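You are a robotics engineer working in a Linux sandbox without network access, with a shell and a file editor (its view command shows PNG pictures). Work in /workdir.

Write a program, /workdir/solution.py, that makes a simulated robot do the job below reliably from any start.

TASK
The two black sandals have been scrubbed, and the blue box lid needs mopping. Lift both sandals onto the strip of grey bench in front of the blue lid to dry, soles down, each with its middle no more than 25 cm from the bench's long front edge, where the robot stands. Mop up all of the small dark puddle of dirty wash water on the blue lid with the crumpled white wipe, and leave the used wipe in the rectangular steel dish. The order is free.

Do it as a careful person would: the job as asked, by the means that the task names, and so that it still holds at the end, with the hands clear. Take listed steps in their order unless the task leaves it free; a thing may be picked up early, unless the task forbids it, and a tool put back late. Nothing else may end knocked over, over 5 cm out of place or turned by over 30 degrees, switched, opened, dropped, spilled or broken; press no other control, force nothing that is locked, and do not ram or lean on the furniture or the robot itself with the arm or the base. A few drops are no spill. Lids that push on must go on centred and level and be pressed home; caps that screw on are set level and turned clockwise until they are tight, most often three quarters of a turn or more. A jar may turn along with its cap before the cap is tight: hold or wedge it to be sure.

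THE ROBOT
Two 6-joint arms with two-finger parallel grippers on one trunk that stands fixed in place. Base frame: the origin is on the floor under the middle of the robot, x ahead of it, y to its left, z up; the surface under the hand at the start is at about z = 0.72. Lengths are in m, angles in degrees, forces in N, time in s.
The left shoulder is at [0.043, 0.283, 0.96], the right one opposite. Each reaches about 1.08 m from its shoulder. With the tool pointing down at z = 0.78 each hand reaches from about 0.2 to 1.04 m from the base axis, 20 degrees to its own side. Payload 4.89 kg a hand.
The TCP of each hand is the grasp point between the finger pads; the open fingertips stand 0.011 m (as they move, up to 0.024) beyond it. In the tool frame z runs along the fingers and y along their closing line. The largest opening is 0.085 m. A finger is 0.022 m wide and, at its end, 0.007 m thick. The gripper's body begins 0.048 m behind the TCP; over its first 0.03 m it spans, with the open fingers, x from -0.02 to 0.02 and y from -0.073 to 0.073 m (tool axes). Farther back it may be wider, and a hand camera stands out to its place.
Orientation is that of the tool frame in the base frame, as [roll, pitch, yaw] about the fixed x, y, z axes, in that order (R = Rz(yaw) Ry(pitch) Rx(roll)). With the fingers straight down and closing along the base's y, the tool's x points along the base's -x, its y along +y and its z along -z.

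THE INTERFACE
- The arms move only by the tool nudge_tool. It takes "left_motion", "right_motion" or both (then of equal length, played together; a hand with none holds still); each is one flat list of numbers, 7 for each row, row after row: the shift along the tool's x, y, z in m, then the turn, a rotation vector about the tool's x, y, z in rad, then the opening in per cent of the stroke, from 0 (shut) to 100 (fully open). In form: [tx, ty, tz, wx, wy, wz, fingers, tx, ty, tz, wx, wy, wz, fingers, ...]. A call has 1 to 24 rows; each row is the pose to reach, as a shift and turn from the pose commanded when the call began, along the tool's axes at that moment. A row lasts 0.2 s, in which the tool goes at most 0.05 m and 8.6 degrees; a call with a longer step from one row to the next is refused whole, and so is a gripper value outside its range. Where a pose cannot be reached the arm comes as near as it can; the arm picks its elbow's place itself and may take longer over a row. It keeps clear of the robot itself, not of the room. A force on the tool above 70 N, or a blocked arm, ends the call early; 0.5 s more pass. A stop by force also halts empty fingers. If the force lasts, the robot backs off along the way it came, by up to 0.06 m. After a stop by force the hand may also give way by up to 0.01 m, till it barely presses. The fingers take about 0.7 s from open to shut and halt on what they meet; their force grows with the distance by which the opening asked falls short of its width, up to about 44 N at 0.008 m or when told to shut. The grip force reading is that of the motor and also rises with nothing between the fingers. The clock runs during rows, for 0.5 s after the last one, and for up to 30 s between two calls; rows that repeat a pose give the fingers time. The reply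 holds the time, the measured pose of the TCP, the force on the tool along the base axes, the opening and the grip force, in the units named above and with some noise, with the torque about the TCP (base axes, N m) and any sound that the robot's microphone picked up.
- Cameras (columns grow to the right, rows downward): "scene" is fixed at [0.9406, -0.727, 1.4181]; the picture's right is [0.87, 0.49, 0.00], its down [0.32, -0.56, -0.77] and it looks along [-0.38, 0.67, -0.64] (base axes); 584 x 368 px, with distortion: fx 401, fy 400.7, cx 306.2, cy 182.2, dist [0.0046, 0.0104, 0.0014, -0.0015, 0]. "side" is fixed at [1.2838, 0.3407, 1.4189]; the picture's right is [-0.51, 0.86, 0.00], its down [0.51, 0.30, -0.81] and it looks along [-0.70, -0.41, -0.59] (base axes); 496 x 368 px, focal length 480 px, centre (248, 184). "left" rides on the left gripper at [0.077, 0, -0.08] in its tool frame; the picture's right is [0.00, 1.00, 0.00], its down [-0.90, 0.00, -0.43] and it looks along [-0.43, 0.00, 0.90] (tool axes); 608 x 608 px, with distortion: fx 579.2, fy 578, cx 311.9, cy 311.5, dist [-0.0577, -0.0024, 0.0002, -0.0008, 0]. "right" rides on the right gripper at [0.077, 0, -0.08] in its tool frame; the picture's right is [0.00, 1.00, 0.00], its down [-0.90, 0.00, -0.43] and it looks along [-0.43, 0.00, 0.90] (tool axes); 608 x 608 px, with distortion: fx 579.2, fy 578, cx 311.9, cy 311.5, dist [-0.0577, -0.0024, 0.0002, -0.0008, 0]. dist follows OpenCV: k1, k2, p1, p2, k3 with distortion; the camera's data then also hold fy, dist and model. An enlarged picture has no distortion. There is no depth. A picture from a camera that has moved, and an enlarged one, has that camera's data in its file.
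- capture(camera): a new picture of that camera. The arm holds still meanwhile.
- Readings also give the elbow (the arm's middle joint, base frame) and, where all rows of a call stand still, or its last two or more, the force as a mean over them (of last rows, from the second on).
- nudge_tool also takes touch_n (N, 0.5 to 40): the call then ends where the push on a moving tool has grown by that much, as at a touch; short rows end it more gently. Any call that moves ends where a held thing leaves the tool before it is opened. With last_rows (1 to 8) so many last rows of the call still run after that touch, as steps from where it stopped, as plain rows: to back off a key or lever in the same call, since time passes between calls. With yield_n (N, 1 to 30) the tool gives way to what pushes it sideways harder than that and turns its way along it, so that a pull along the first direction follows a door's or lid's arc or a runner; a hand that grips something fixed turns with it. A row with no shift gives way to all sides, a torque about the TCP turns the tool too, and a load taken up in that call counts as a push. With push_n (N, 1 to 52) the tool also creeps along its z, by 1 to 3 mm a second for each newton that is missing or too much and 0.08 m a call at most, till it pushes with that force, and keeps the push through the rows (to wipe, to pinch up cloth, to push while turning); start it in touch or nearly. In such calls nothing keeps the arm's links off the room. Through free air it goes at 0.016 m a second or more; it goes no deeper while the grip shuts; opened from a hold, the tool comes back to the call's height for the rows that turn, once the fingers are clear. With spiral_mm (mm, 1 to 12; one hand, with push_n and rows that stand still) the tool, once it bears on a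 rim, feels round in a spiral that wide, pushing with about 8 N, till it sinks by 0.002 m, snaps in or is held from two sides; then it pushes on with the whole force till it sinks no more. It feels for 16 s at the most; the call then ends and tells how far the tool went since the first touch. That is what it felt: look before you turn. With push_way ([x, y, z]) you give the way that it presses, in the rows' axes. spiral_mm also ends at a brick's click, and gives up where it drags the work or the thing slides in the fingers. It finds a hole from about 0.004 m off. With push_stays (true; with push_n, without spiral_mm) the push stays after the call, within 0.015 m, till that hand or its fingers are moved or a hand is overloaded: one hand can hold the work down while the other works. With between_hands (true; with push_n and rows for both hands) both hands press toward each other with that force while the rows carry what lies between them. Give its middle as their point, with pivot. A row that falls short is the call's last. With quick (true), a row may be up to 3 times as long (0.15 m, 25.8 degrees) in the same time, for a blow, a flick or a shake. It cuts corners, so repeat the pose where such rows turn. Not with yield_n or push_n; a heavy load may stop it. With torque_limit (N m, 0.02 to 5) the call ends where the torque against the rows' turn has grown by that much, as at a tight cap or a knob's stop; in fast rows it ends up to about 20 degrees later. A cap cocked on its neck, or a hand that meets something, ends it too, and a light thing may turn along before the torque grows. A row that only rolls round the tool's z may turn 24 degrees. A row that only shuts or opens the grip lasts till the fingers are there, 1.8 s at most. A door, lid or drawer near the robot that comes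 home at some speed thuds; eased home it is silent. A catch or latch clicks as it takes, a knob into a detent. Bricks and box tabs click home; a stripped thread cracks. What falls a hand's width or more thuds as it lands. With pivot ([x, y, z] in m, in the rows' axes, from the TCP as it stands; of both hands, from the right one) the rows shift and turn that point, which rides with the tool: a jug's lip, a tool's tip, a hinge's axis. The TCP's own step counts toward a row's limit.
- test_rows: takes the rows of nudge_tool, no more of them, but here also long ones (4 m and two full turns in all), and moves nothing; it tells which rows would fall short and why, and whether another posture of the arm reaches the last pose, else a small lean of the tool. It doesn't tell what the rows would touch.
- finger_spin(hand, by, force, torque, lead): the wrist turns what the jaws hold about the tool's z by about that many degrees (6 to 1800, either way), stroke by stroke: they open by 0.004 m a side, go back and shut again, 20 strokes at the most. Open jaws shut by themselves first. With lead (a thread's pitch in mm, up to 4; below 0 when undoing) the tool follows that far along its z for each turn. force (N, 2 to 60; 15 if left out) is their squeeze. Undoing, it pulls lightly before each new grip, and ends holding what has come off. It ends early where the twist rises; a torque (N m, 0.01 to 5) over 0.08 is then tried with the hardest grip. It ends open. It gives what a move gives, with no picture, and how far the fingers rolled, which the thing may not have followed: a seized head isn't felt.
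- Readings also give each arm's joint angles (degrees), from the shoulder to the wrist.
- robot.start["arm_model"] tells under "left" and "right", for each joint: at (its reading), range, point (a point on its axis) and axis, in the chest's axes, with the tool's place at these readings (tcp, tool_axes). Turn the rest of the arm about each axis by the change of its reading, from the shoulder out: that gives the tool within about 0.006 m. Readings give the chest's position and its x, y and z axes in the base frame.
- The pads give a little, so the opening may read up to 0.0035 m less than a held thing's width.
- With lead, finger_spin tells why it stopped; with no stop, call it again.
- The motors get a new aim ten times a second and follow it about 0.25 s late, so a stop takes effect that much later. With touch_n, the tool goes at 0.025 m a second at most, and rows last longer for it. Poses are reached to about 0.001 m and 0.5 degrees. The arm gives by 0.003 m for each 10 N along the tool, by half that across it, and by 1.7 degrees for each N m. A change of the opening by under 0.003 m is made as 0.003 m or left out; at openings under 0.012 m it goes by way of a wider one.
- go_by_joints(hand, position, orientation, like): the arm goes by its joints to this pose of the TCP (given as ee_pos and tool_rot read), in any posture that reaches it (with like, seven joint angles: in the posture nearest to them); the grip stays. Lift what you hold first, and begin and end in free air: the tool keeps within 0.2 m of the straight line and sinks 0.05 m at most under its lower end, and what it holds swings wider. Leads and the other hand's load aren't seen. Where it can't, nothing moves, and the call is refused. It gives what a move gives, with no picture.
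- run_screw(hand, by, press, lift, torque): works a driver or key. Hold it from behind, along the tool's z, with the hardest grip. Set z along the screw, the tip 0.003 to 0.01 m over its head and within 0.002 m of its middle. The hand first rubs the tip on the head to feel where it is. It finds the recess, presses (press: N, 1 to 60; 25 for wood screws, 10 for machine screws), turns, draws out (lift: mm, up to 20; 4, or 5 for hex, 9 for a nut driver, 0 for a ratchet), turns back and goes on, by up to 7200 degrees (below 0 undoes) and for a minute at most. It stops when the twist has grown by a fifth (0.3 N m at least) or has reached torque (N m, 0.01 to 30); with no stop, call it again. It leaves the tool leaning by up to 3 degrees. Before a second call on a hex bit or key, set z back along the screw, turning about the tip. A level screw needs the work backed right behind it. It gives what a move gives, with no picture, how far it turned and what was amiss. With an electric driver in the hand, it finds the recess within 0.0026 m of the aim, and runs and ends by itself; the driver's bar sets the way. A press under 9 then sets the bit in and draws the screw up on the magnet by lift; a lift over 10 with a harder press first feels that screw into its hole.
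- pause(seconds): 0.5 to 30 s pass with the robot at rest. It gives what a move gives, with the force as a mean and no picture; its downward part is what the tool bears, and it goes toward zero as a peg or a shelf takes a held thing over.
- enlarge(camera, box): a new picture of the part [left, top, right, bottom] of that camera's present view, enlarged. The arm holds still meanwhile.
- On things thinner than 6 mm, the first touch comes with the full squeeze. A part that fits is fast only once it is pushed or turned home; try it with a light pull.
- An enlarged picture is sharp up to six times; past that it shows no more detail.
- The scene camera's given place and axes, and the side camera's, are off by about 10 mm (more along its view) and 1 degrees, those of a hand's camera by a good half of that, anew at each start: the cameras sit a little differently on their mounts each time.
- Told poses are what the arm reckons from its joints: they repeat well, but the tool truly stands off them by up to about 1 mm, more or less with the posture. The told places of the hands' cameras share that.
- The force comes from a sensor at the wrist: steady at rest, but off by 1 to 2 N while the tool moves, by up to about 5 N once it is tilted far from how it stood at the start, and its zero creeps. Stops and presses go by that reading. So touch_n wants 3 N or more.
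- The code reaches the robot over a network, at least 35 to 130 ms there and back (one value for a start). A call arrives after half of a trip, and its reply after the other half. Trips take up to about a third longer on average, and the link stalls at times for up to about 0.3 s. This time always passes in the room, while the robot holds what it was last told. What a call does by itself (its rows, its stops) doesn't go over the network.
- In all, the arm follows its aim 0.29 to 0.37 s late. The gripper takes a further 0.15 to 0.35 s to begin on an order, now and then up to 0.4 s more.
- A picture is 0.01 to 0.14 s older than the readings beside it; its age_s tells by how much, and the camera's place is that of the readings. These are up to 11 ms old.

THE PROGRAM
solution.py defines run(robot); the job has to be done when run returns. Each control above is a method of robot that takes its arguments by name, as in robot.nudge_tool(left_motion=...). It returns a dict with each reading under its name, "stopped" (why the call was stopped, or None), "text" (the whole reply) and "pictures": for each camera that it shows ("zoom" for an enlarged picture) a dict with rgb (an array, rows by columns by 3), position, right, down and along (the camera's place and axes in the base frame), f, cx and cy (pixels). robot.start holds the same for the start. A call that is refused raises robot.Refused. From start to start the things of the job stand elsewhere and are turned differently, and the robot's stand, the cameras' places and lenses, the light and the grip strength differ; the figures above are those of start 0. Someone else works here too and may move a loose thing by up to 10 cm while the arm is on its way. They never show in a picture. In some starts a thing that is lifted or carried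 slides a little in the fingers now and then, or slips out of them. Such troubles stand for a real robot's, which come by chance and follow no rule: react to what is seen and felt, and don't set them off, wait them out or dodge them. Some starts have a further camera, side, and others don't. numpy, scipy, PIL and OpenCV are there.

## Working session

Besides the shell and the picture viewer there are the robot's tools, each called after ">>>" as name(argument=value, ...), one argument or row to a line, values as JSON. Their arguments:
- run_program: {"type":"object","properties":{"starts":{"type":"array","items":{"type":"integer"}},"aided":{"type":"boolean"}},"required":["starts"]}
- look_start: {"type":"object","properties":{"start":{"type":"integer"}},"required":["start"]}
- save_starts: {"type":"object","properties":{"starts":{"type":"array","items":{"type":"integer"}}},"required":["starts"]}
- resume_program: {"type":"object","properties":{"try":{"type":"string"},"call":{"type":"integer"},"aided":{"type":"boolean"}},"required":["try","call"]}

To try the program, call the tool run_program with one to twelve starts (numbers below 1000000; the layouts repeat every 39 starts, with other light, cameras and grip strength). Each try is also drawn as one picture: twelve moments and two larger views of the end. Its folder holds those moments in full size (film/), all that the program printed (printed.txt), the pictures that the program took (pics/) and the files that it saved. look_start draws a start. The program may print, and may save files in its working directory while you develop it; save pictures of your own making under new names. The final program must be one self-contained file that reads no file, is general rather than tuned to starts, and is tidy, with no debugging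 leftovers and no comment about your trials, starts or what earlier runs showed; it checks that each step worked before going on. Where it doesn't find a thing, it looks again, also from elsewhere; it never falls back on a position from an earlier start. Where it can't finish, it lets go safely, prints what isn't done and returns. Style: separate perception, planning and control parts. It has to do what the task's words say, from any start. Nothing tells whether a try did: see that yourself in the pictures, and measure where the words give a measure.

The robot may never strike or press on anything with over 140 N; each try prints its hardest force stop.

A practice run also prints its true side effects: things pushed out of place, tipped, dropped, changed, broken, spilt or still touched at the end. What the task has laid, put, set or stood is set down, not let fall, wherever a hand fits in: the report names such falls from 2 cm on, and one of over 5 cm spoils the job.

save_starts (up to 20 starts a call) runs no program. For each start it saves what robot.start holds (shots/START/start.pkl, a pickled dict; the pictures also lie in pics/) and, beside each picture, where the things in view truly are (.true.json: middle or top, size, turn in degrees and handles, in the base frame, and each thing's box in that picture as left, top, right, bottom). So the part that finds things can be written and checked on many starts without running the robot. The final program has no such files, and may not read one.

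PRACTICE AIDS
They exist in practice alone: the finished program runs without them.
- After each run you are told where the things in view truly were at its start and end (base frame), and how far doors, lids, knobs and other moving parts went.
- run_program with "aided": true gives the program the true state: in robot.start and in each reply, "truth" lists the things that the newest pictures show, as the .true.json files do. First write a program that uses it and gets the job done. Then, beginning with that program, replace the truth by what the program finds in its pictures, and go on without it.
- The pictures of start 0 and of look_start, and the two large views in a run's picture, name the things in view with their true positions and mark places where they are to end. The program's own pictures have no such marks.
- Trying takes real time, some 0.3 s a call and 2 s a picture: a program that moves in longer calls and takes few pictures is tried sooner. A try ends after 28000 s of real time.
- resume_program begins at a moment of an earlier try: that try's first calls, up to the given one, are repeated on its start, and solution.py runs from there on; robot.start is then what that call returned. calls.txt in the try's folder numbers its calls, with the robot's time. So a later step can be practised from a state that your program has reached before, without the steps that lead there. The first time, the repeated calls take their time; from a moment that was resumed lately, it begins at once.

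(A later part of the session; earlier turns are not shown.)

View /workdir/view/a.png

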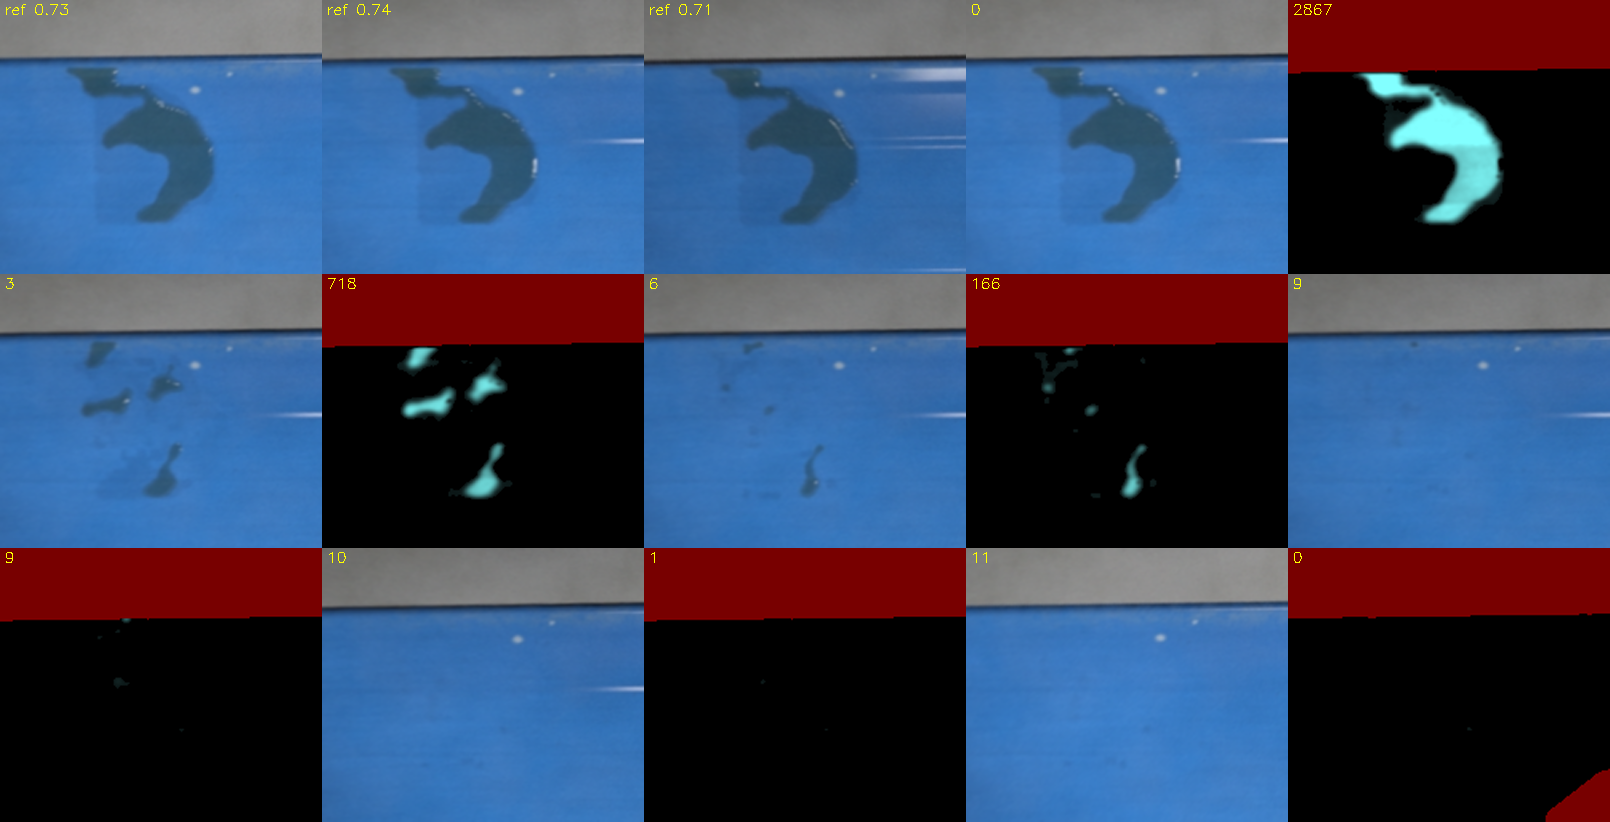

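View /workdir/view/b.png

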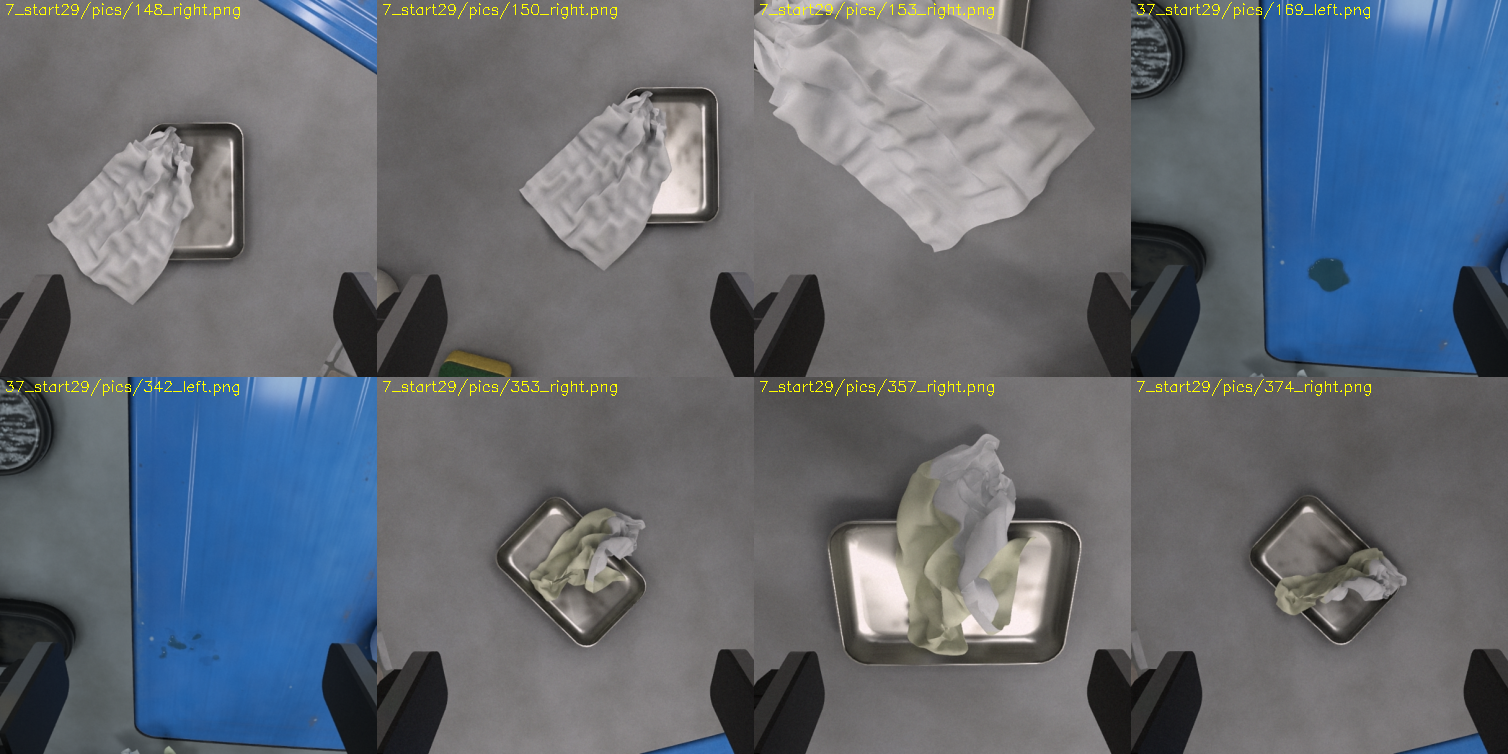

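```bash
cd /workdir; ls; ls src dev; wc -l src/*; ls runs | tail -15
```

```text
dev
pics
runs
shots
solution.py
src
src_034
start0
view
dev:
base.py
build.sh
c1.py
c2.py
e1.py
e10.py
e11.py
e12.py
e13.py
e14.py
e2.py
e3.py
e4.py
e5.py
e6.py
e7.py
e8.py
e9.py
faults.py
faults_gen.py
fd.py
final_v1.py
fit2.py
fitshape.py
hook.py
l2.py
layouts.py
lib.py
mkscenes.py
mkwipes.py
mont.py
mounts.pkl
p1.py
p2.py
p3.py
p4.py
p5.py
p6.py
per0.py
reach.py
s1.sh
s2.sh
scenes.pkl
showmop.py
showmop2.py
sum6.py
t1.py
t2.py
t3.py
t4.py
v1.py
v10.py
v11.py
v12.py
v13.py
v14.py
v15.py
v16.py
v2.py
v3.py
v4.py
v5.py
v6.py
v7.py
v8.py
v9.py
w1.py
w2.py
w3.py
w4.py
w5.py
w6.py
w7.py
w8.py
w9.py
wetq.py
wipes.pkl
x1.py
x10.py
x2.py
x3.py
x4.py
x5.py
x6.py
x7.py
x8.py
x9.py
y1.py

src:
0_head.py
1a_view.py
1b_things.py
2_plan.py
3a_hand.py
3b_scene.py
3c_sandals.py
3d_wipe.py
9_run.py
   45 src/0_head.py
  218 src/1a_view.py
  438 src/1b_things.py
  332 src/2_plan.py
  100 src/3a_hand.py
  186 src/3b_scene.py
  117 src/3c_sandals.py
  178 src/3d_wipe.py
   32 src/9_run.py
 1646 total
035_start58
035_start6
036_start17
037_start26
037_start27
037_start28
037_start29
037_start30
037_start31
037_start32
037_start33
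037_start34
037_start35
037_start36
037_start37
```

```bash
cd /workdir; cat src/0_head.py src/1a_view.py
```

```text
"""Set two sandals on the bench strip, mop the puddle on the lid, leave the wipe in the dish.

Lengths are in m, angles in degrees, forces in N. A flat pose is (x, y, yaw) on the bench.
"""

import itertools
import math
from dataclasses import dataclass

import cv2
import numpy as np
from scipy import ndimage, signal
from scipy.interpolate import PchipInterpolator
from scipy.optimize import least_squares
from scipy.spatial.transform import Rotation

TOP = 0.72                      # height of the bench and of the lid
UP = np.array([0.0, 0.0, 1.0])
SIDES = {"left": 1, "right": -1}


def heading(yaw):
    """Level unit vector at this yaw."""
    return np.array([np.cos(np.radians(yaw)), np.sin(np.radians(yaw)), 0.0])


def bearing(vector):
    return np.degrees(np.arctan2(vector[1], vector[0]))


def apart(one, other):
    """Level distance between two places."""
    return np.hypot(one[0] - other[0], one[1] - other[1])


def nearest_turn(yaw, reference, period=360.0):
    """The angle that equals yaw up to whole periods and lies nearest to the reference."""
    return reference + (yaw - reference + period / 2) % period - period / 2


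def placed(points, pose):
    """Base-frame places of a thing's own points (z over the bench) when it lies at a flat pose."""
    axes = np.array([heading(pose[2]), heading(pose[2] + 90), UP])
    return np.asarray(points) @ axes + [pose[0], pose[1], TOP]


# ------------------------------------------------------------------------------------------------
# Perception
# ------------------------------------------------------------------------------------------------

@dataclass
class Grid:
    """A raster on the bench: rows run along x, columns along y."""
    low: np.ndarray
    shape: tuple
    cell: float

    @classmethod
    def around(cls, centre, half_size, cell):
        half = np.round(np.broadcast_to(half_size, 2) / cell).astype(int)
        return cls(np.asarray(centre[:2]) - half * cell, tuple(2 * half + 1), cell)

    def points(self, height=0.0):
        xy = self.place(np.stack(np.indices(self.shape), -1))
        return np.dstack([xy, np.full(self.shape, TOP + height)])

    def place(self, index):
        return self.low + np.asarray(index) * self.cell

    def index(self, points):
        return (np.asarray(points)[..., :2] - self.low) / self.cell

    def sample(self, raster, points):
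        index = np.moveaxis(self.index(points), -1, 0)
        return ndimage.map_coordinates(raster, index, order=1, mode="nearest")

    def fill(self, outline, margin=0.0):
        mask = np.zeros(self.shape, np.uint8)
        cv2.fillPoly(mask, [np.round(self.index(outline)[:, ::-1]).astype(np.int32)], 1)
        return (cv2.dilate(mask, self.disc(margin)) if margin else mask) > 0

    def disc(self, radius):
        size = 2 * max(1, round(radius / self.cell)) + 1
        return cv2.getStructuringElement(cv2.MORPH_ELLIPSE, (size, size))


WORKSPACE = Grid.around((0.68, -0.02), (0.56, 0.78), 0.004)
PUDDLE_DEPTH = 0.0005
MOUNT_SPREAD = np.repeat([0.006, 0.008], 3)     # how far a camera may sit off its told place: m, rad


class View:
    """A picture of a hand's camera. mount: that camera's shift and turn from its told place."""

    def __init__(self, picture, mount):
        self.rgb = picture["rgb"].astype(np.float32)
        self.picture = picture
        self.mount = mount
        self.told_axes = np.c_[picture["right"], picture["down"], picture["along"]]

    def frame(self, mount=None):
        mount = self.mount if mount is None else mount
        return (self.picture["position"] + self.told_axes @ mount[:3],
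                self.told_axes @ Rotation.from_rotvec(mount[3:]).as_matrix())

    def project(self, points, mount=None):
        origin, axes = self.frame(mount)
        local = (points - origin) @ axes
        depth = np.maximum(local[..., 2], 1e-3)
        x, y = np.clip(local[..., 0] / depth, -1, 1), np.clip(local[..., 1] / depth, -1, 1)
        lens = self.picture
        k1, k2, p1, p2, k3 = lens.get("dist", np.zeros(5))
        r2 = x * x + y * y
        radial = 1 + r2 * (k1 + r2 * (k2 + r2 * k3))
        u = x * radial + 2 * p1 * x * y + p2 * (r2 + 2 * x * x)
        v = y * radial + 2 * p2 * x * y + p1 * (r2 + 2 * y * y)
        return np.stack([lens["f"] * u + lens["cx"], lens.get("fy", lens["f"]) * v + lens["cy"]], -1)

    def corrected(self, points, mount):
        """Where points that this view has placed lie, at their own heights, if the mount is this one."""
        (origin, axes), (true_origin, true_axes) = self.frame(), self.frame(mount)
        rays = (points - origin) @ axes @ true_axes.T
        return (true_origin + rays * (points[:, 2:] - true_origin[2]) / rays[:, 2:])[:, :2]

    def shows(self, pixels):
        """Which pixels lie in the picture and clear of the open fingers in its lower corners."""
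        u, v = pixels[..., 0] / self.rgb.shape[1], pixels[..., 1] / self.rgb.shape[0]
        inside = (abs(u - 0.5) < 0.495) & (abs(v - 0.5) < 0.495)
        return inside & ~((v > 0.63) & (abs(u - 0.513) > 0.26))

    def colours(self, pixels, blur=0.7):
        pixels = pixels.astype(np.float32)
        smooth = cv2.GaussianBlur(self.rgb, (0, 0), blur)
        return cv2.remap(smooth, pixels[..., 0], pixels[..., 1], cv2.INTER_LINEAR,
                         borderMode=cv2.BORDER_REPLICATE) + 1.0

    def field(self, cell=0.004):
        """A grid that covers what the picture shows of the bench."""
        origin, axes = self.frame()
        distance = (TOP - origin[2]) / axes[2, 2]
        return Grid.around(origin + distance * axes[:, 2], 0.05 + 0.7 * distance, cell)

    def flatten(self, grid, height=0.0):
        """The picture laid out on the grid at this height, and the cells that it shows."""
        pixels = self.project(grid.points(height))
        pixels_a_cell = grid.cell * self.picture["f"] / (self.frame()[0][2] - TOP)
        return self.colours(pixels, max(0.7, 0.35 * pixels_a_cell)), self.shows(pixels)


def blobs(mask):
    """The connected parts of a mask, largest first."""
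    labels, _ = ndimage.label(mask)
    sizes = np.bincount(labels.ravel())[1:]
    return (labels == label + 1 for label in np.argsort(-sizes))


def morph(mask, operation, kernel):
    return cv2.morphologyEx(mask.astype(np.uint8), operation, kernel) > 0


def is_blue(image):
    red, green, blue = np.moveaxis(image, -1, 0)
    return (blue > 1.7 * red) & (blue > 1.3 * green) & (blue - red > 45)


def find_lid(views):
    """The corners of the blue lid, or None."""
    blue = np.zeros(WORKSPACE.shape, bool)
    for view in views:
        image, shown = view.flatten(WORKSPACE)
        blue |= is_blue(image) & shown
    blue = morph(blue, cv2.MORPH_OPEN, WORKSPACE.disc(0.008))
    lid = blue & next(blobs(morph(blue, cv2.MORPH_DILATE, WORKSPACE.disc(0.04))), False)
    if lid.sum() * WORKSPACE.cell ** 2 < 0.08:
        return None
    return WORKSPACE.place(cv2.boxPoints(cv2.minAreaRect(np.argwhere(lid).astype(np.float32))))


def puddle_likeness(image, shown):
    """0 to 1: dirty water takes more of the lid's blue than of its green, and is not black."""
    lid = is_blue(image) & shown
    if lid.sum() < 50:
        return np.zeros(shown.shape)
    red, green, blue = np.moveaxis(image / np.median(image[lid], axis=0), -1, 0)
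    tinted = np.clip((0.93 - blue / green) / 0.12, 0, 1)
    dimmed = np.clip((0.85 - blue) / 0.15, 0, 1)
    teal = np.clip((green / red - 0.58) / 0.1, 0, 1)
    return tinted * dimmed * teal * shown


def find_puddle(views, lid):
    """The puddle's middle, or None."""
    grid = Grid.around(lid.mean(axis=0), np.ptp(lid, axis=0) / 2, 0.002)
    total, count = np.zeros(grid.shape), np.zeros(grid.shape)
    for view in views:
        image, shown = view.flatten(grid)
        likeness = puddle_likeness(image, shown)
        total += likeness - (shown & ~is_blue(image) & (likeness < 0.1))
        count += shown
    likeness = cv2.GaussianBlur(total / np.maximum(count, 1) * grid.fill(lid), (0, 0), 0.01 / grid.cell)
    if likeness.max() < 0.55:
        return None
    peak = np.unravel_index(likeness.argmax(), grid.shape)
    blob = next(part for part in blobs(likeness > 0.5 * likeness.max()) if part[peak])
    return grid.place(np.argwhere(blob).mean(axis=0))


def puddle_outline(view, near):
    """Base-frame points round the puddle's edge as this view places it, or None."""
    grid = Grid.around(near, 0.065, 0.0005)
    image, shown = view.flatten(grid, PUDDLE_DEPTH)
    core = morph(puddle_likeness(image, shown) > 0.5, cv2.MORPH_OPEN, grid.disc(0.003))
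    core = next(blobs(core), None)
    if core is None or core.sum() * grid.cell ** 2 < 3e-4:
        return None
    blueness = cv2.GaussianBlur(image[..., 2] - image[..., 1], (0, 0), 1.0)
    ring = morph(core, cv2.MORPH_DILATE, grid.disc(0.006))
    level = (np.median(blueness[core]) + np.median(blueness[ring & ~core])) / 2
    puddle = next(blobs(ring & (blueness < level)))
    edge = max(cv2.findContours(puddle.astype(np.uint8), cv2.RETR_EXTERNAL, cv2.CHAIN_APPROX_NONE)[0],
               key=len)[::4, 0, ::-1]
    if not shown[tuple(edge.T)].all():
        return None
    return np.c_[grid.place(edge), np.full(len(edge), TOP + PUDDLE_DEPTH)]


def agreeing_mount(seen):
    """The mount with which views place the same marks most alike, and their widest scatter then.

    seen: pairs of a view and the marks as it has placed them.
    """
    def scatter(mount):
        places = np.array([view.corrected(marks, mount) for view, marks in seen])
        return (places - places.mean(axis=0)).ravel()

    mount = least_squares(lambda mount: np.r_[scatter(mount) / 0.001, mount / MOUNT_SPREAD],
                          np.zeros(6), x_scale=0.01).x
    return mount, abs(scatter(mount)).max()


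def fit_mount_on_puddle(views, near):
    """The camera's mount that makes its views of the puddle agree, or None where they don't."""
    seen = [(view, edge) for view in views if (edge := puddle_outline(view, near)) is not None]
    if len(seen) < 4:
        return None

    def edge_points(mount):
        return np.vstack([view.corrected(edge, mount) for view, edge in seen])

    def shape_terms(offsets):
        angles = np.arctan2(offsets[:, 1], offsets[:, 0])[:, None] * np.arange(1, 10)
        return np.c_[np.ones(len(angles)), np.cos(angles), np.sin(angles)]

    rough, _ = agreeing_mount([(view, edge.mean(axis=0, keepdims=True)) for view, edge in seen])
    middle = edge_points(rough).mean(axis=0)

    def misfit(values):
        offsets = edge_points(values[:6]) - middle
        radial = np.hypot(*offsets.T) - shape_terms(offsets) @ values[6:]
        return np.r_[radial / 0.0004, values[:6] / MOUNT_SPREAD]

    fit = least_squares(misfit, np.r_[rough, 0.02, np.zeros(18)], x_scale=0.01, loss="cauchy")
    return fit.x[:6] if np.median(abs(fit.fun)) < 2 else None
```

```bash
cd /workdir; cat src/1b_things.py
```

```text
def find_front_edge(views, lid):
    """The bench's front edge as a flat pose: abreast of the lid's middle, its yaw across the bench."""
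    middle = lid.mean(axis=0)
    grid = Grid.around((0.3, middle[1]), (0.2, 0.3), 0.002)
    total, count = np.zeros(grid.shape), np.zeros(grid.shape)
    for view in views:
        image, shown = view.flatten(grid)
        step = ndimage.correlate1d(np.log(image[..., 1] + 10), [-1, -1, -1, 0, 1, 1, 1], axis=0) / 3
        shown = ndimage.binary_erosion(shown, iterations=4)
        total += np.clip(step, -0.2, 0.5) * shown
        count += shown
    steps = total / np.maximum(count, 1)
    along = np.c_[np.zeros(100), np.linspace(-0.28, 0.28, 100), np.zeros(100)]
    lines = list(itertools.product(np.arange(0.12, lid[:, 0].min() - 0.15, 0.002), [middle[1]],
                                   np.arange(-10, 10.1, 0.5)))
    scores = grid.sample(steps, np.array([placed(along, line) for line in lines])).mean(axis=1)
    return np.array(lines[scores.argmax()]) if scores.max() > 0.1 else None


@dataclass
class Bench:
    """The lid's corners and the bench's front edge."""
    lid: np.ndarray
    front: np.ndarray

    def local(self, points):
        """How far behind the front edge these places lie, and how far left of the lid's middle."""
        offsets = np.asarray(points)[..., :2] - self.front[:2]
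        return offsets @ heading(self.front[2])[:2], offsets @ heading(self.front[2] + 90)[:2]

    def inset(self, points):
        """How far these places lie inside the outline of bench and lid. Behind, both end together."""
        depth, left = self.local(points)
        lid_depth, lid_left = self.local(self.lid)
        beside_lid = np.maximum(lid_left.max() - left, lid_depth.min() - 0.04 - depth)
        return np.min([depth, np.sort(lid_depth)[2] - depth, beside_lid], axis=0)

    def covers(self, points, margin=-0.02):
        return self.inset(points) > margin


def local_mean(raster, mask, blur):
    """The mean of the raster's masked cells round each cell; it fades to 0 far from them."""
    weight = mask.astype(np.float32).reshape(mask.shape + (1,) * (raster.ndim - 2))
    return (cv2.GaussianBlur(raster * weight, (0, 0), blur)
            / (cv2.GaussianBlur(weight, (0, 0), blur).reshape(weight.shape) + 0.01))


def surface_contrast(view, grid, lid):
    """Log colour of each cell against the bare lid or bench round it, and the cells shown."""
    image, shown = view.flatten(grid)
    colour = np.log(image + 10)
    on_lid = grid.fill(lid)
    border = morph(on_lid, cv2.MORPH_GRADIENT, grid.disc(0.014))
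    blue = is_blue(image)
    over_bench = grid.points()[..., 0] < lid[:, 0].max()
    grey = ~blue & (np.ptp(colour, axis=-1) < 0.45) & (image[..., 1] > 60) & over_bench
    contrasts = []
    for bare in (on_lid & blue & shown, ~on_lid & grey & shown):
        if bare.sum() < 100:
            contrasts.append(np.ones_like(colour))
            continue
        plain = np.median(colour[bare], axis=0)
        contrast = colour - plain
        for limit in (0.25, 0.15):
            calm = bare & (abs(contrast).max(axis=-1) < limit)
            contrast = colour - plain - local_mean(colour - plain, calm, 0.05 / grid.cell)
        contrasts.append(contrast)
    like_lid = abs(contrasts[0]).max(axis=-1) < abs(contrasts[1]).max(axis=-1)
    return np.where(np.where(border, like_lid, on_lid)[..., None], *contrasts), shown


def covered(contrast, shown, grid):
    """Cells where something lies on the lid or the bench."""
    odd = (abs(contrast.mean(axis=-1)) > 0.2) | (np.ptp(contrast, axis=-1) > 0.25)
    return ndimage.binary_fill_holes(morph(odd & shown, cv2.MORPH_CLOSE, grid.disc(0.008)))


def in_every_view(tests):
    """The cells that pass a test in every view that shows them; tests: a pair of masks for each view."""
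    passed, shown = np.moveaxis(list(tests), 1, 0)
    return morph(shown.any(axis=0) & (passed | ~shown).all(axis=0), cv2.MORPH_OPEN, WORKSPACE.disc(0.004))


def find_clutter(views, bench):
    """Cells of the workspace where something lies or casts its shadow."""
    contrasts = (surface_contrast(view, WORKSPACE, bench.lid) for view in views)
    clutter = in_every_view((covered(contrast, shown, WORKSPACE), shown) for contrast, shown in contrasts)
    return clutter & bench.covers(WORKSPACE.points(), 0.02)


def find_white_ware(views, bench):
    """Cells of the workspace where something white stands on the lid, at the height of a finger's knuckle."""
    def white(image, shown):
        lid = is_blue(image) & shown
        level = 1.25 * np.median(image[lid][:, 1]) if lid.any() else np.inf
        return ndimage.binary_fill_holes(image.min(axis=-1) > level), shown

    ware = in_every_view(white(*view.flatten(WORKSPACE, 0.055)) for view in views)
    ware &= morph(WORKSPACE.fill(bench.lid), cv2.MORPH_ERODE, WORKSPACE.disc(0.02))
    return morph(morph(ware, cv2.MORPH_OPEN, WORKSPACE.disc(0.024)), cv2.MORPH_DILATE, WORKSPACE.disc(0.004))


class SandalShape:
    """A slide sandal: x toward the toe, origin under its middle; left and right differ by a skew."""
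    SOLE = np.array([  # x, half width, skew
        [-0.135, 0.0046, -0.001], [-0.132, 0.015, -0.001], [-0.122, 0.029, -0.001],
        [-0.105, 0.0384, -0.001], [-0.08, 0.0412, -0.001], [-0.04, 0.0416, -0.002],
        [0.0, 0.046, -0.003], [0.045, 0.052, -0.0025], [0.08, 0.0494, -0.0004],
        [0.105, 0.041, 0.0013], [0.122, 0.0296, 0.004], [0.132, 0.0137, 0.004], [0.135, 0.003, 0.004]])
    SOLE_TOP = 0.022
    GOOD_FIT = 0.7
    STRAP = np.array([  # x, half width, skew, height
        [-0.0385, 0.0465, -0.0017, 0.0794], [-0.005, 0.0485, -0.0028, 0.0745],
        [0.04, 0.0538, -0.0023, 0.0625], [0.078, 0.0535, -0.0004, 0.051]])

    def __init__(self):
        x = np.interp(np.linspace(0, 12, 37), np.arange(13), self.SOLE[:, 0])
        half, skew = PchipInterpolator(self.SOLE[:, 0], self.SOLE[:, 1:])(x).T
        parts = [np.vstack([np.c_[x, side * half, np.full(37, z), skew][rows]
                            for side in (1, -1) for z in (0.001, self.SOLE_TOP)])
                 for rows in (slice(0, 16), slice(15, 37))]
        angle = np.linspace(0, np.pi, 25)
        across, rise = np.sign(np.cos(angle)) * abs(np.cos(angle)) ** 0.8, abs(np.sin(angle)) ** 0.8
        arches = [np.c_[np.full(25, at), width * across,
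                        self.SOLE_TOP + (height - self.SOLE_TOP) * rise, np.full(25, shift)]
                  for at, width, shift, height in self.STRAP]
        parts += [np.vstack(pair) for pair in zip(arches, arches[1:])]
        self.vertices = np.vstack(parts)
        self.parts = np.split(np.arange(len(self.vertices)), np.cumsum([len(p) for p in parts])[:-1])
        self.outline = np.r_[np.c_[x, half, 0 * x], np.c_[x, -half, 0 * x][::-1]]

    @staticmethod
    def posed(vertices, state):
        """state: x, y, yaw and handedness from -1 to 1."""
        return placed(vertices[:, :3] + state[3] * vertices[:, 3:] * [0, 1, 0], state)

    def silhouette(self, view, state):
        """Model points on the outline that this view shows, with their pixels and outward normals."""
        pixels = view.project(self.posed(self.vertices, state)).astype(np.float32)
        hulls = []
        for part in self.parts:
            first = part[cv2.convexHull(pixels[part], returnPoints=False)[:, 0]]
            sides = pixels[np.roll(first, -1)] - pixels[first]
            lengths = np.hypot(*sides.T) + 1e-6
            hulls.append((first, lengths, sides[:, ::-1] * [1, -1] / lengths[:, None]))
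        samples = []
        for first, lengths, normals in hulls:
            ends = np.r_[0, np.cumsum(lengths)]
            steps = np.arange(0, ends[-1], 6.0)
            side = np.searchsorted(ends, steps, "right") - 1
            share = ((steps - ends[side]) / lengths[side])[:, None]
            a, b = first[side], np.roll(first, -1)[side]
            points = self.vertices[a] * (1 - share) + self.vertices[b] * share
            places = pixels[a] * (1 - share) + pixels[b] * share
            keep = view.shows(places)
            for other, _, outward in hulls:
                if other is not first:
                    keep &= ((places[:, None] - pixels[other]) * outward).sum(-1).max(axis=1) > 0.3
            samples.append(np.c_[points, places, normals[side]][keep])
        samples = np.vstack(samples)
        return samples[:, :4], samples[:, 4:6], samples[:, 6:]


SANDAL = SandalShape()


def dark_edges(view, pixels, normals, reach):
    """Along each normal: the offset in pixels of the best step from dark to light, and its strength."""
    offsets = np.arange(-reach - 4, reach + 4.1, 0.5)
    light = view.colours(pixels[:, None] + normals[:, None] * offsets[:, None])[..., 1:].mean(axis=-1)
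    kernel = np.r_[-np.ones(6), 0, np.ones(6)] / 6
    level = ndimage.correlate1d(light, abs(kernel) / 2, axis=1)
    strength = (ndimage.correlate1d(light, kernel, axis=1) / (level + 25))[:, 8:-8]
    slope = ndimage.gaussian_filter1d(light, 1.5, axis=1, order=1)[:, 8:-8]
    slope[abs(np.arange(slope.shape[1]) - strength.argmax(axis=1)[:, None]) > 4] = -np.inf
    return offsets[8:-8][slope.argmax(axis=1)], strength.max(axis=1)


def fit_sandal(view, guess):
    """The sandal's state fitted to its outline, and the share of outline that the picture bears out."""
    state = np.r_[guess[:3], 0.0]
    scale = view.picture["f"] / np.linalg.norm(view.frame()[0] - [*state[:2], TOP + 0.03])
    for reach in (0.02, 0.012, 0.006, 0.004, 0.003):
        points, pixels, normals = SANDAL.silhouette(view, state)
        if len(points) < 40:
            return state, 0.0
        offsets, strength = dark_edges(view, pixels, normals, max(3, round(reach * scale)))
        clear = strength > 0.25
        match = points[clear], (pixels + normals * offsets[:, None])[clear], normals[clear] / scale

        def misfit(trial, points, edges, normals, start=state, tolerance=reach / 5):
            gaps = ((view.project(SANDAL.posed(points, trial)) - edges) * normals).sum(axis=1)
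            return np.r_[gaps / tolerance, (trial - start)[:3] / [0.05, 0.05, 30], trial[3] / 0.7]

        state = least_squares(misfit, state, x_scale=[0.001, 0.001, 0.5, 0.5], loss="cauchy", args=match).x
    state[3] = np.clip(state[3], -1, 1)
    sharp = np.where(points[:, 2] > 0.01, 1.0, 0.1)       # the sole's lower edge fades into its shadow
    return state, np.average(clear & (abs(offsets) < 0.002 * scale), weights=sharp)


def shows_sandal_at(view, state):
    """Whether a close view is dark inside the outline of a sandal at this state, and lighter round it."""
    _, pixels, normals = SANDAL.silhouette(view, state)
    if len(pixels) < 10:
        return False
    scale = view.picture["f"] / np.linalg.norm(view.frame()[0] - [*state[:2], TOP + 0.03])
    inner, outer = view.colours(pixels + np.multiply.outer([-0.008, 0.008], normals * scale), blur=2)
    return np.mean((outer[:, 2] > 1.35 * inner[:, 2]) & ~is_blue(inner)) > 0.85


def share_shown(view, outline):
    return view.shows(view.project(outline)).mean()


def find_sandals(view, bench):
    """States of the sandals that this view shows lying sole down on the bench or the lid."""
    grid = view.field()
    image, shown = view.flatten(grid, SANDAL.SOLE_TOP)
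    green = image[..., 1]
    dark = np.clip((0.75 - green / np.percentile(green[shown], 70)) / 0.25, 0, 1) * ~is_blue(image) * shown
    patch = Grid.around((0, 0), 0.17, grid.cell)
    yaws = np.arange(0, 360, 10)
    scores = []
    for yaw in yaws:
        body = patch.fill(placed(SANDAL.outline, (0, 0, yaw)))
        front = body & (patch.points() @ heading(yaw) > SANDAL.STRAP[0, 0])
        rim = body & ~morph(body, cv2.MORPH_ERODE, patch.disc(0.008))
        ring = morph(body, cv2.MORPH_DILATE, patch.disc(0.02)) & ~body
        scores.append(cv2.filter2D(dark, -1, 0.6 * front / front.sum() + 0.4 * rim / rim.sum() - ring / ring.sum()))
    best, best_yaw = np.max(scores, axis=0) * bench.covers(grid.points()), yaws[np.argmax(scores, axis=0)]
    found = []
    for _ in range(4):
        peak = np.unravel_index(best.argmax(), best.shape)
        if best[peak] < 0.3:
            break
        guess = np.r_[grid.place(peak), best_yaw[peak]]
        ahead = heading(guess[2])[:2]
        state, quality = max((fit_sandal(view, guess + [*(shift * ahead), turn])
                              for turn in (0, 180) for shift in (-0.03, 0, 0.03)), key=lambda fit: fit[1])
        if (quality > SANDAL.GOOD_FIT and share_shown(view, placed(SANDAL.outline, state)) > 0.6
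                and all(apart(state, other) > 0.08 for other in found)):
            found.append(state)
            guess = state
        best[grid.fill(placed(SANDAL.outline * 1.4, guess))] = 0
    return found


def fit_mount_on_sandal(views, bench, near):
    """The camera's mount that makes its views of a sandal agree, or None where they don't."""
    seen = []
    for view in views:
        sandal = min(find_sandals(view, bench), key=lambda sandal: apart(sandal, near), default=None)
        if sandal is not None and share_shown(view, placed(SANDAL.outline, sandal)) > 0.8:
            seen.append((view, placed([[-0.08, 0, 0.02], [0.06, 0, 0.035]], sandal)))
    if len(seen) < 4:
        return None
    mount, scatter = agreeing_mount(seen)
    return mount if scatter < 0.004 else None


DISH_HALF = np.array([0.065, 0.045])
DISH_HEIGHT = 0.018
DISH_GOOD_FIT = 0.35
RIM_NORMALS = np.array([1, 1j, -1, -1j])[:, None, None]      # flat vectors as complex numbers
WIPE_HALF = np.array([0.09, 0.06])


def rectangle(half):
    return np.array([[1, 1, 0], [-1, 1, 0], [-1, -1, 0], [1, -1, 0]]) * [*half, 0]


def along_rim(raster, grid, poses, outset):
    """For each of the dish's four sides and each flat pose: the raster along a line this far outside the rim."""
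    lines = RIM_NORMALS * (1 + 1j * np.linspace(-0.7, 0.7, 10))
    lines = lines.real * DISH_HALF[0] + 1j * lines.imag * DISH_HALF[1] + RIM_NORMALS * outset
    lines = lines * np.exp(1j * np.radians(poses[:, 2:]))
    return grid.sample(raster, np.stack([poses[:, :1] + lines.real, poses[:, 1:2] + lines.imag], -1))


def fit_dish(view, guess):
    """The flat pose near the guess where a bright rim round a dark wall shows best, and how clearly."""
    grid = Grid.around(guess, 0.12, 0.0008)
    light = ndimage.gaussian_filter(np.log(view.flatten(grid, DISH_HEIGHT)[0][..., 1] + 10), 0.7)
    shifts = np.arange(-0.02, 0.0201, 0.001)
    poses = guess + np.array(list(itertools.product(shifts, shifts, np.arange(-9, 9.1, 1.5))))
    wall, rim, outside = (along_rim(light, grid, poses, outset) for outset in (-0.004, -0.0004, 0.0025))
    scores = (np.clip(rim - wall, 0, 0.5) + np.clip(rim - outside, -0.1, 0.25)).mean(axis=(0, 2))
    return poses[scores.argmax()], scores.max()


def edge_field(light, faint):
    """For each cell a complex number: twice the angle of the edge there, and its strength from 0 to 1."""
    slope = (cv2.Sobel(light, -1, 0, 1) + 1j * cv2.Sobel(light, -1, 1, 0)) / 8
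    return slope ** 2 / (abs(slope) ** 2 + faint ** 2)


def outline_scores(edges, grid, poses):
    """For each flat pose: how well the rim, above all its weakest side, follows outermost edges."""
    normals = RIM_NORMALS * np.exp(1j * np.radians(poses[:, 2:]))
    rim, beyond = ((along_rim(edges, grid, poses, outset) * np.conj(normals) ** 2).real.mean(axis=2)
                   for outset in (-0.001, 0.009))
    return np.sort(rim - 0.5 * np.maximum(beyond, 0), axis=0).T @ [0.4, 0.3, 0.15, 0.15]


def dish_guesses(view, bench, sandals):
    """Rough flat poses of the things in this view that have about the dish's outline."""
    grid = view.field()
    image, shown = view.flatten(grid, DISH_HEIGHT)
    colour = np.log(image + 10)
    edges = edge_field(colour[..., 1], 0.04) * ndimage.binary_erosion(shown) * (np.ptp(colour, axis=-1) < 0.5)
    edges = ndimage.gaussian_filter(edges, 0.7)
    likely = (ndimage.uniform_filter(abs(edges), round(0.15 / grid.cell)) > 0.06) & bench.covers(grid.points())
    for sandal in sandals:
        likely &= ~grid.fill(placed(SANDAL.outline, sandal), 0.035)
    places = grid.place(np.argwhere(likely[::2, ::2]) * 2)
    if not len(places):
        return []
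    poses = np.array([[x, y, yaw] for x, y in places for yaw in range(0, 180, 9)])
    scores = np.concatenate([outline_scores(edges, grid, part) for part in np.array_split(poses, 12)])
    guesses = []
    while len(guesses) < 3 and scores.max() > 0.1:
        guesses.append(poses[scores.argmax()])
        scores[apart(poses.T, guesses[-1]) < 0.04] = 0
    return guesses


def find_dishes(view, bench, sandals, *expected):
    """Flat pose and clarity of each thing in this view that looks like the dish."""
    fits = [fit_dish(view, guess) for guess in (*dish_guesses(view, bench, sandals), *expected)]
    return [fit for fit in fits if fit[1] > DISH_GOOD_FIT]


def clearest(finds):
    """The pose of the find with the highest score, or None."""
    return max(finds, key=lambda find: find[1], default=(None,))[0]


def is_creased(view, grid):
    """Cells with fine folds or sharp edges; the bench, the lid and the dish's floor are smooth."""
    image, shown = view.flatten(grid, DISH_HEIGHT)
    light = np.log(image[..., 1] + 10)
    folds = cv2.GaussianBlur(light, (0, 0), 0.0008 / grid.cell) - cv2.GaussianBlur(light, (0, 0), 0.002 / grid.cell)
    return (cv2.GaussianBlur(abs(folds), (0, 0), 0.003 / grid.cell) > 0.03) & shown


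def flat_pose(places):
    """The middle of these places, and the bearing of their long axis."""
    axes = np.linalg.eigh(np.cov(places.T))[1]
    return np.r_[axes @ np.percentile(places @ axes, [1, 99], axis=0).mean(axis=0), bearing(axes[:, 1])]


def clear_of(grid, bench, outlines):
    """The cells over the bench that lie outside these outlines."""
    return bench.covers(grid.points(), 0.01) & ~np.any([grid.fill(outline, 0.012) for outline in outlines], axis=0)


def wipe_find(grid, thing, area, shown):
    """A thing's flat pose, its area of cloth, and whether the view shows all of it."""
    whole = shown[morph(thing, cv2.MORPH_DILATE, grid.disc(0.008))].all()
    return flat_pose(grid.place(np.argwhere(thing))), area, whole


def find_clean_wipes(view, bench, outlines):
    """The colourless things outside these outlines that are paler than what they lie on."""
    grid = view.field()
    contrast, shown = surface_contrast(view, grid, bench.lid)
    image, _ = view.flatten(grid)
    usable = shown & clear_of(grid, bench, outlines)
    cloth = usable & (contrast[..., 0] > 0.17) & (np.ptp(np.log(image + 10), axis=-1) < 0.4)
    things = morph(covered(contrast, usable, grid) | cloth, cv2.MORPH_OPEN, grid.disc(0.008))
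    return [wipe_find(grid, thing, area, shown) for thing in itertools.islice(blobs(things), 6)
            if (area := (thing & cloth).sum() * grid.cell ** 2) > 0.002 and thing.sum() * grid.cell ** 2 < 0.035]


def find_crumpled_wipes(view, bench, outlines):
    """The colourless things outside these outlines with creases in all directions; the lid's ribs run in one."""
    grid = view.field(0.001)
    image, shown = view.flatten(grid, DISH_HEIGHT)
    colour = np.log(image + 10)
    cloth = shown & clear_of(grid, bench, outlines) & (np.ptp(colour, axis=-1) < 0.35)
    cloth &= image[..., 1] > 0.5 * np.median(image[shown][:, 1])
    edges = edge_field(cv2.GaussianBlur(colour[..., 1], (0, 0), 0.7), 0.03) * ndimage.binary_erosion(cloth)
    strength, *direction = (cv2.GaussianBlur(part, (0, 0), 0.012 / grid.cell)
                            for part in (abs(edges), edges.real, edges.imag))
    things = ndimage.binary_fill_holes(strength - np.hypot(*direction) > 0.2)
    return [wipe_find(grid, thing, area, shown) for thing in itertools.islice(blobs(things), 3)
            if (area := thing.sum() * grid.cell ** 2) > 0.0025]


def find_wipe_on_dish(view, dish):
    """The flat pose of a wipe that lies in or on the dish, and its area beyond the rim; or None."""
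    grid = Grid.around(dish, 0.14, 0.001)
    body, floor = (grid.fill(placed(rectangle(DISH_HALF + margin), dish)) for margin in (0.007, -0.02))
    creased = is_creased(view, grid)
    if creased[floor].mean() < 0.12:
        return None
    heap = morph(ndimage.binary_fill_holes(creased | body), cv2.MORPH_OPEN, grid.disc(0.004))
    beyond = next(part for part in blobs(heap) if part[floor].any()) & ~body
    middle = flat_pose(grid.place(np.argwhere(beyond | creased & floor)))[:2]
    return np.r_[middle, dish[2]], beyond.sum() * grid.cell ** 2


class WaterGauge:
    """Tells how wet the lid is by comparing pictures from one pose with the first one taken there."""
    FAINTEST, DEEPEST = 0.045, 0.55     # loss of log blue under a film and under standing water

    def __init__(self, view, grid):
        self.grid = grid
        image, shown = view.flatten(grid)
        blue, lid = np.log(image[..., 2]), is_blue(image) & shown
        water = morph(puddle_likeness(image, shown) > 0.4, cv2.MORPH_OPEN, grid.disc(0.003))
        self.usable = morph(ndimage.binary_fill_holes(morph(lid | water, cv2.MORPH_CLOSE, grid.disc(0.002))),
                            cv2.MORPH_ERODE, grid.disc(0.007))      # the lid's rounded edge is dark of itself
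        film = morph(self.unshaded(-cv2.GaussianBlur(blue, (0, 0), 0.8)) > self.FAINTEST, cv2.MORPH_OPEN,
                     grid.disc(0.002))
        water = ndimage.binary_fill_holes(ndimage.binary_propagation(water, mask=film & self.usable))
        water = morph(water, cv2.MORPH_DILATE, grid.disc(0.005)) & self.usable
        bare = lid & self.usable & ~water
        plain = np.median(blue[bare]) if bare.any() else 0.0
        dry = np.where(water, plain + local_mean(blue - plain, bare, 0.014 / grid.cell), blue)
        self.dry = cv2.erode(cv2.GaussianBlur(dry, (0, 0), 0.8), grid.disc(0.001))     # edges may shift a little
        self.clarity = (bare | water).mean()

    def unshaded(self, loss):
        """A loss of light without its broad part, which comes of exposure and shadows."""
        loss = loss - (np.percentile(loss[self.usable], 35) if self.usable.any() else 0.0)
        shade = 0.0
        for limit in (0.15, 0.08, 0.04):
            shade = local_mean(loss, self.usable & (abs(loss - shade) < limit), 0.016 / self.grid.cell)
        return loss - shade

    def wetness(self, view):
        """For each cell, from 0 (dry) to 1 (standing water)."""
        loss = self.unshaded(self.dry - cv2.GaussianBlur(np.log(view.flatten(self.grid)[0][..., 2]), (0, 0), 0.8))
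        return np.minimum(loss / self.DEEPEST, 1) * (loss > self.FAINTEST) * self.usable
```

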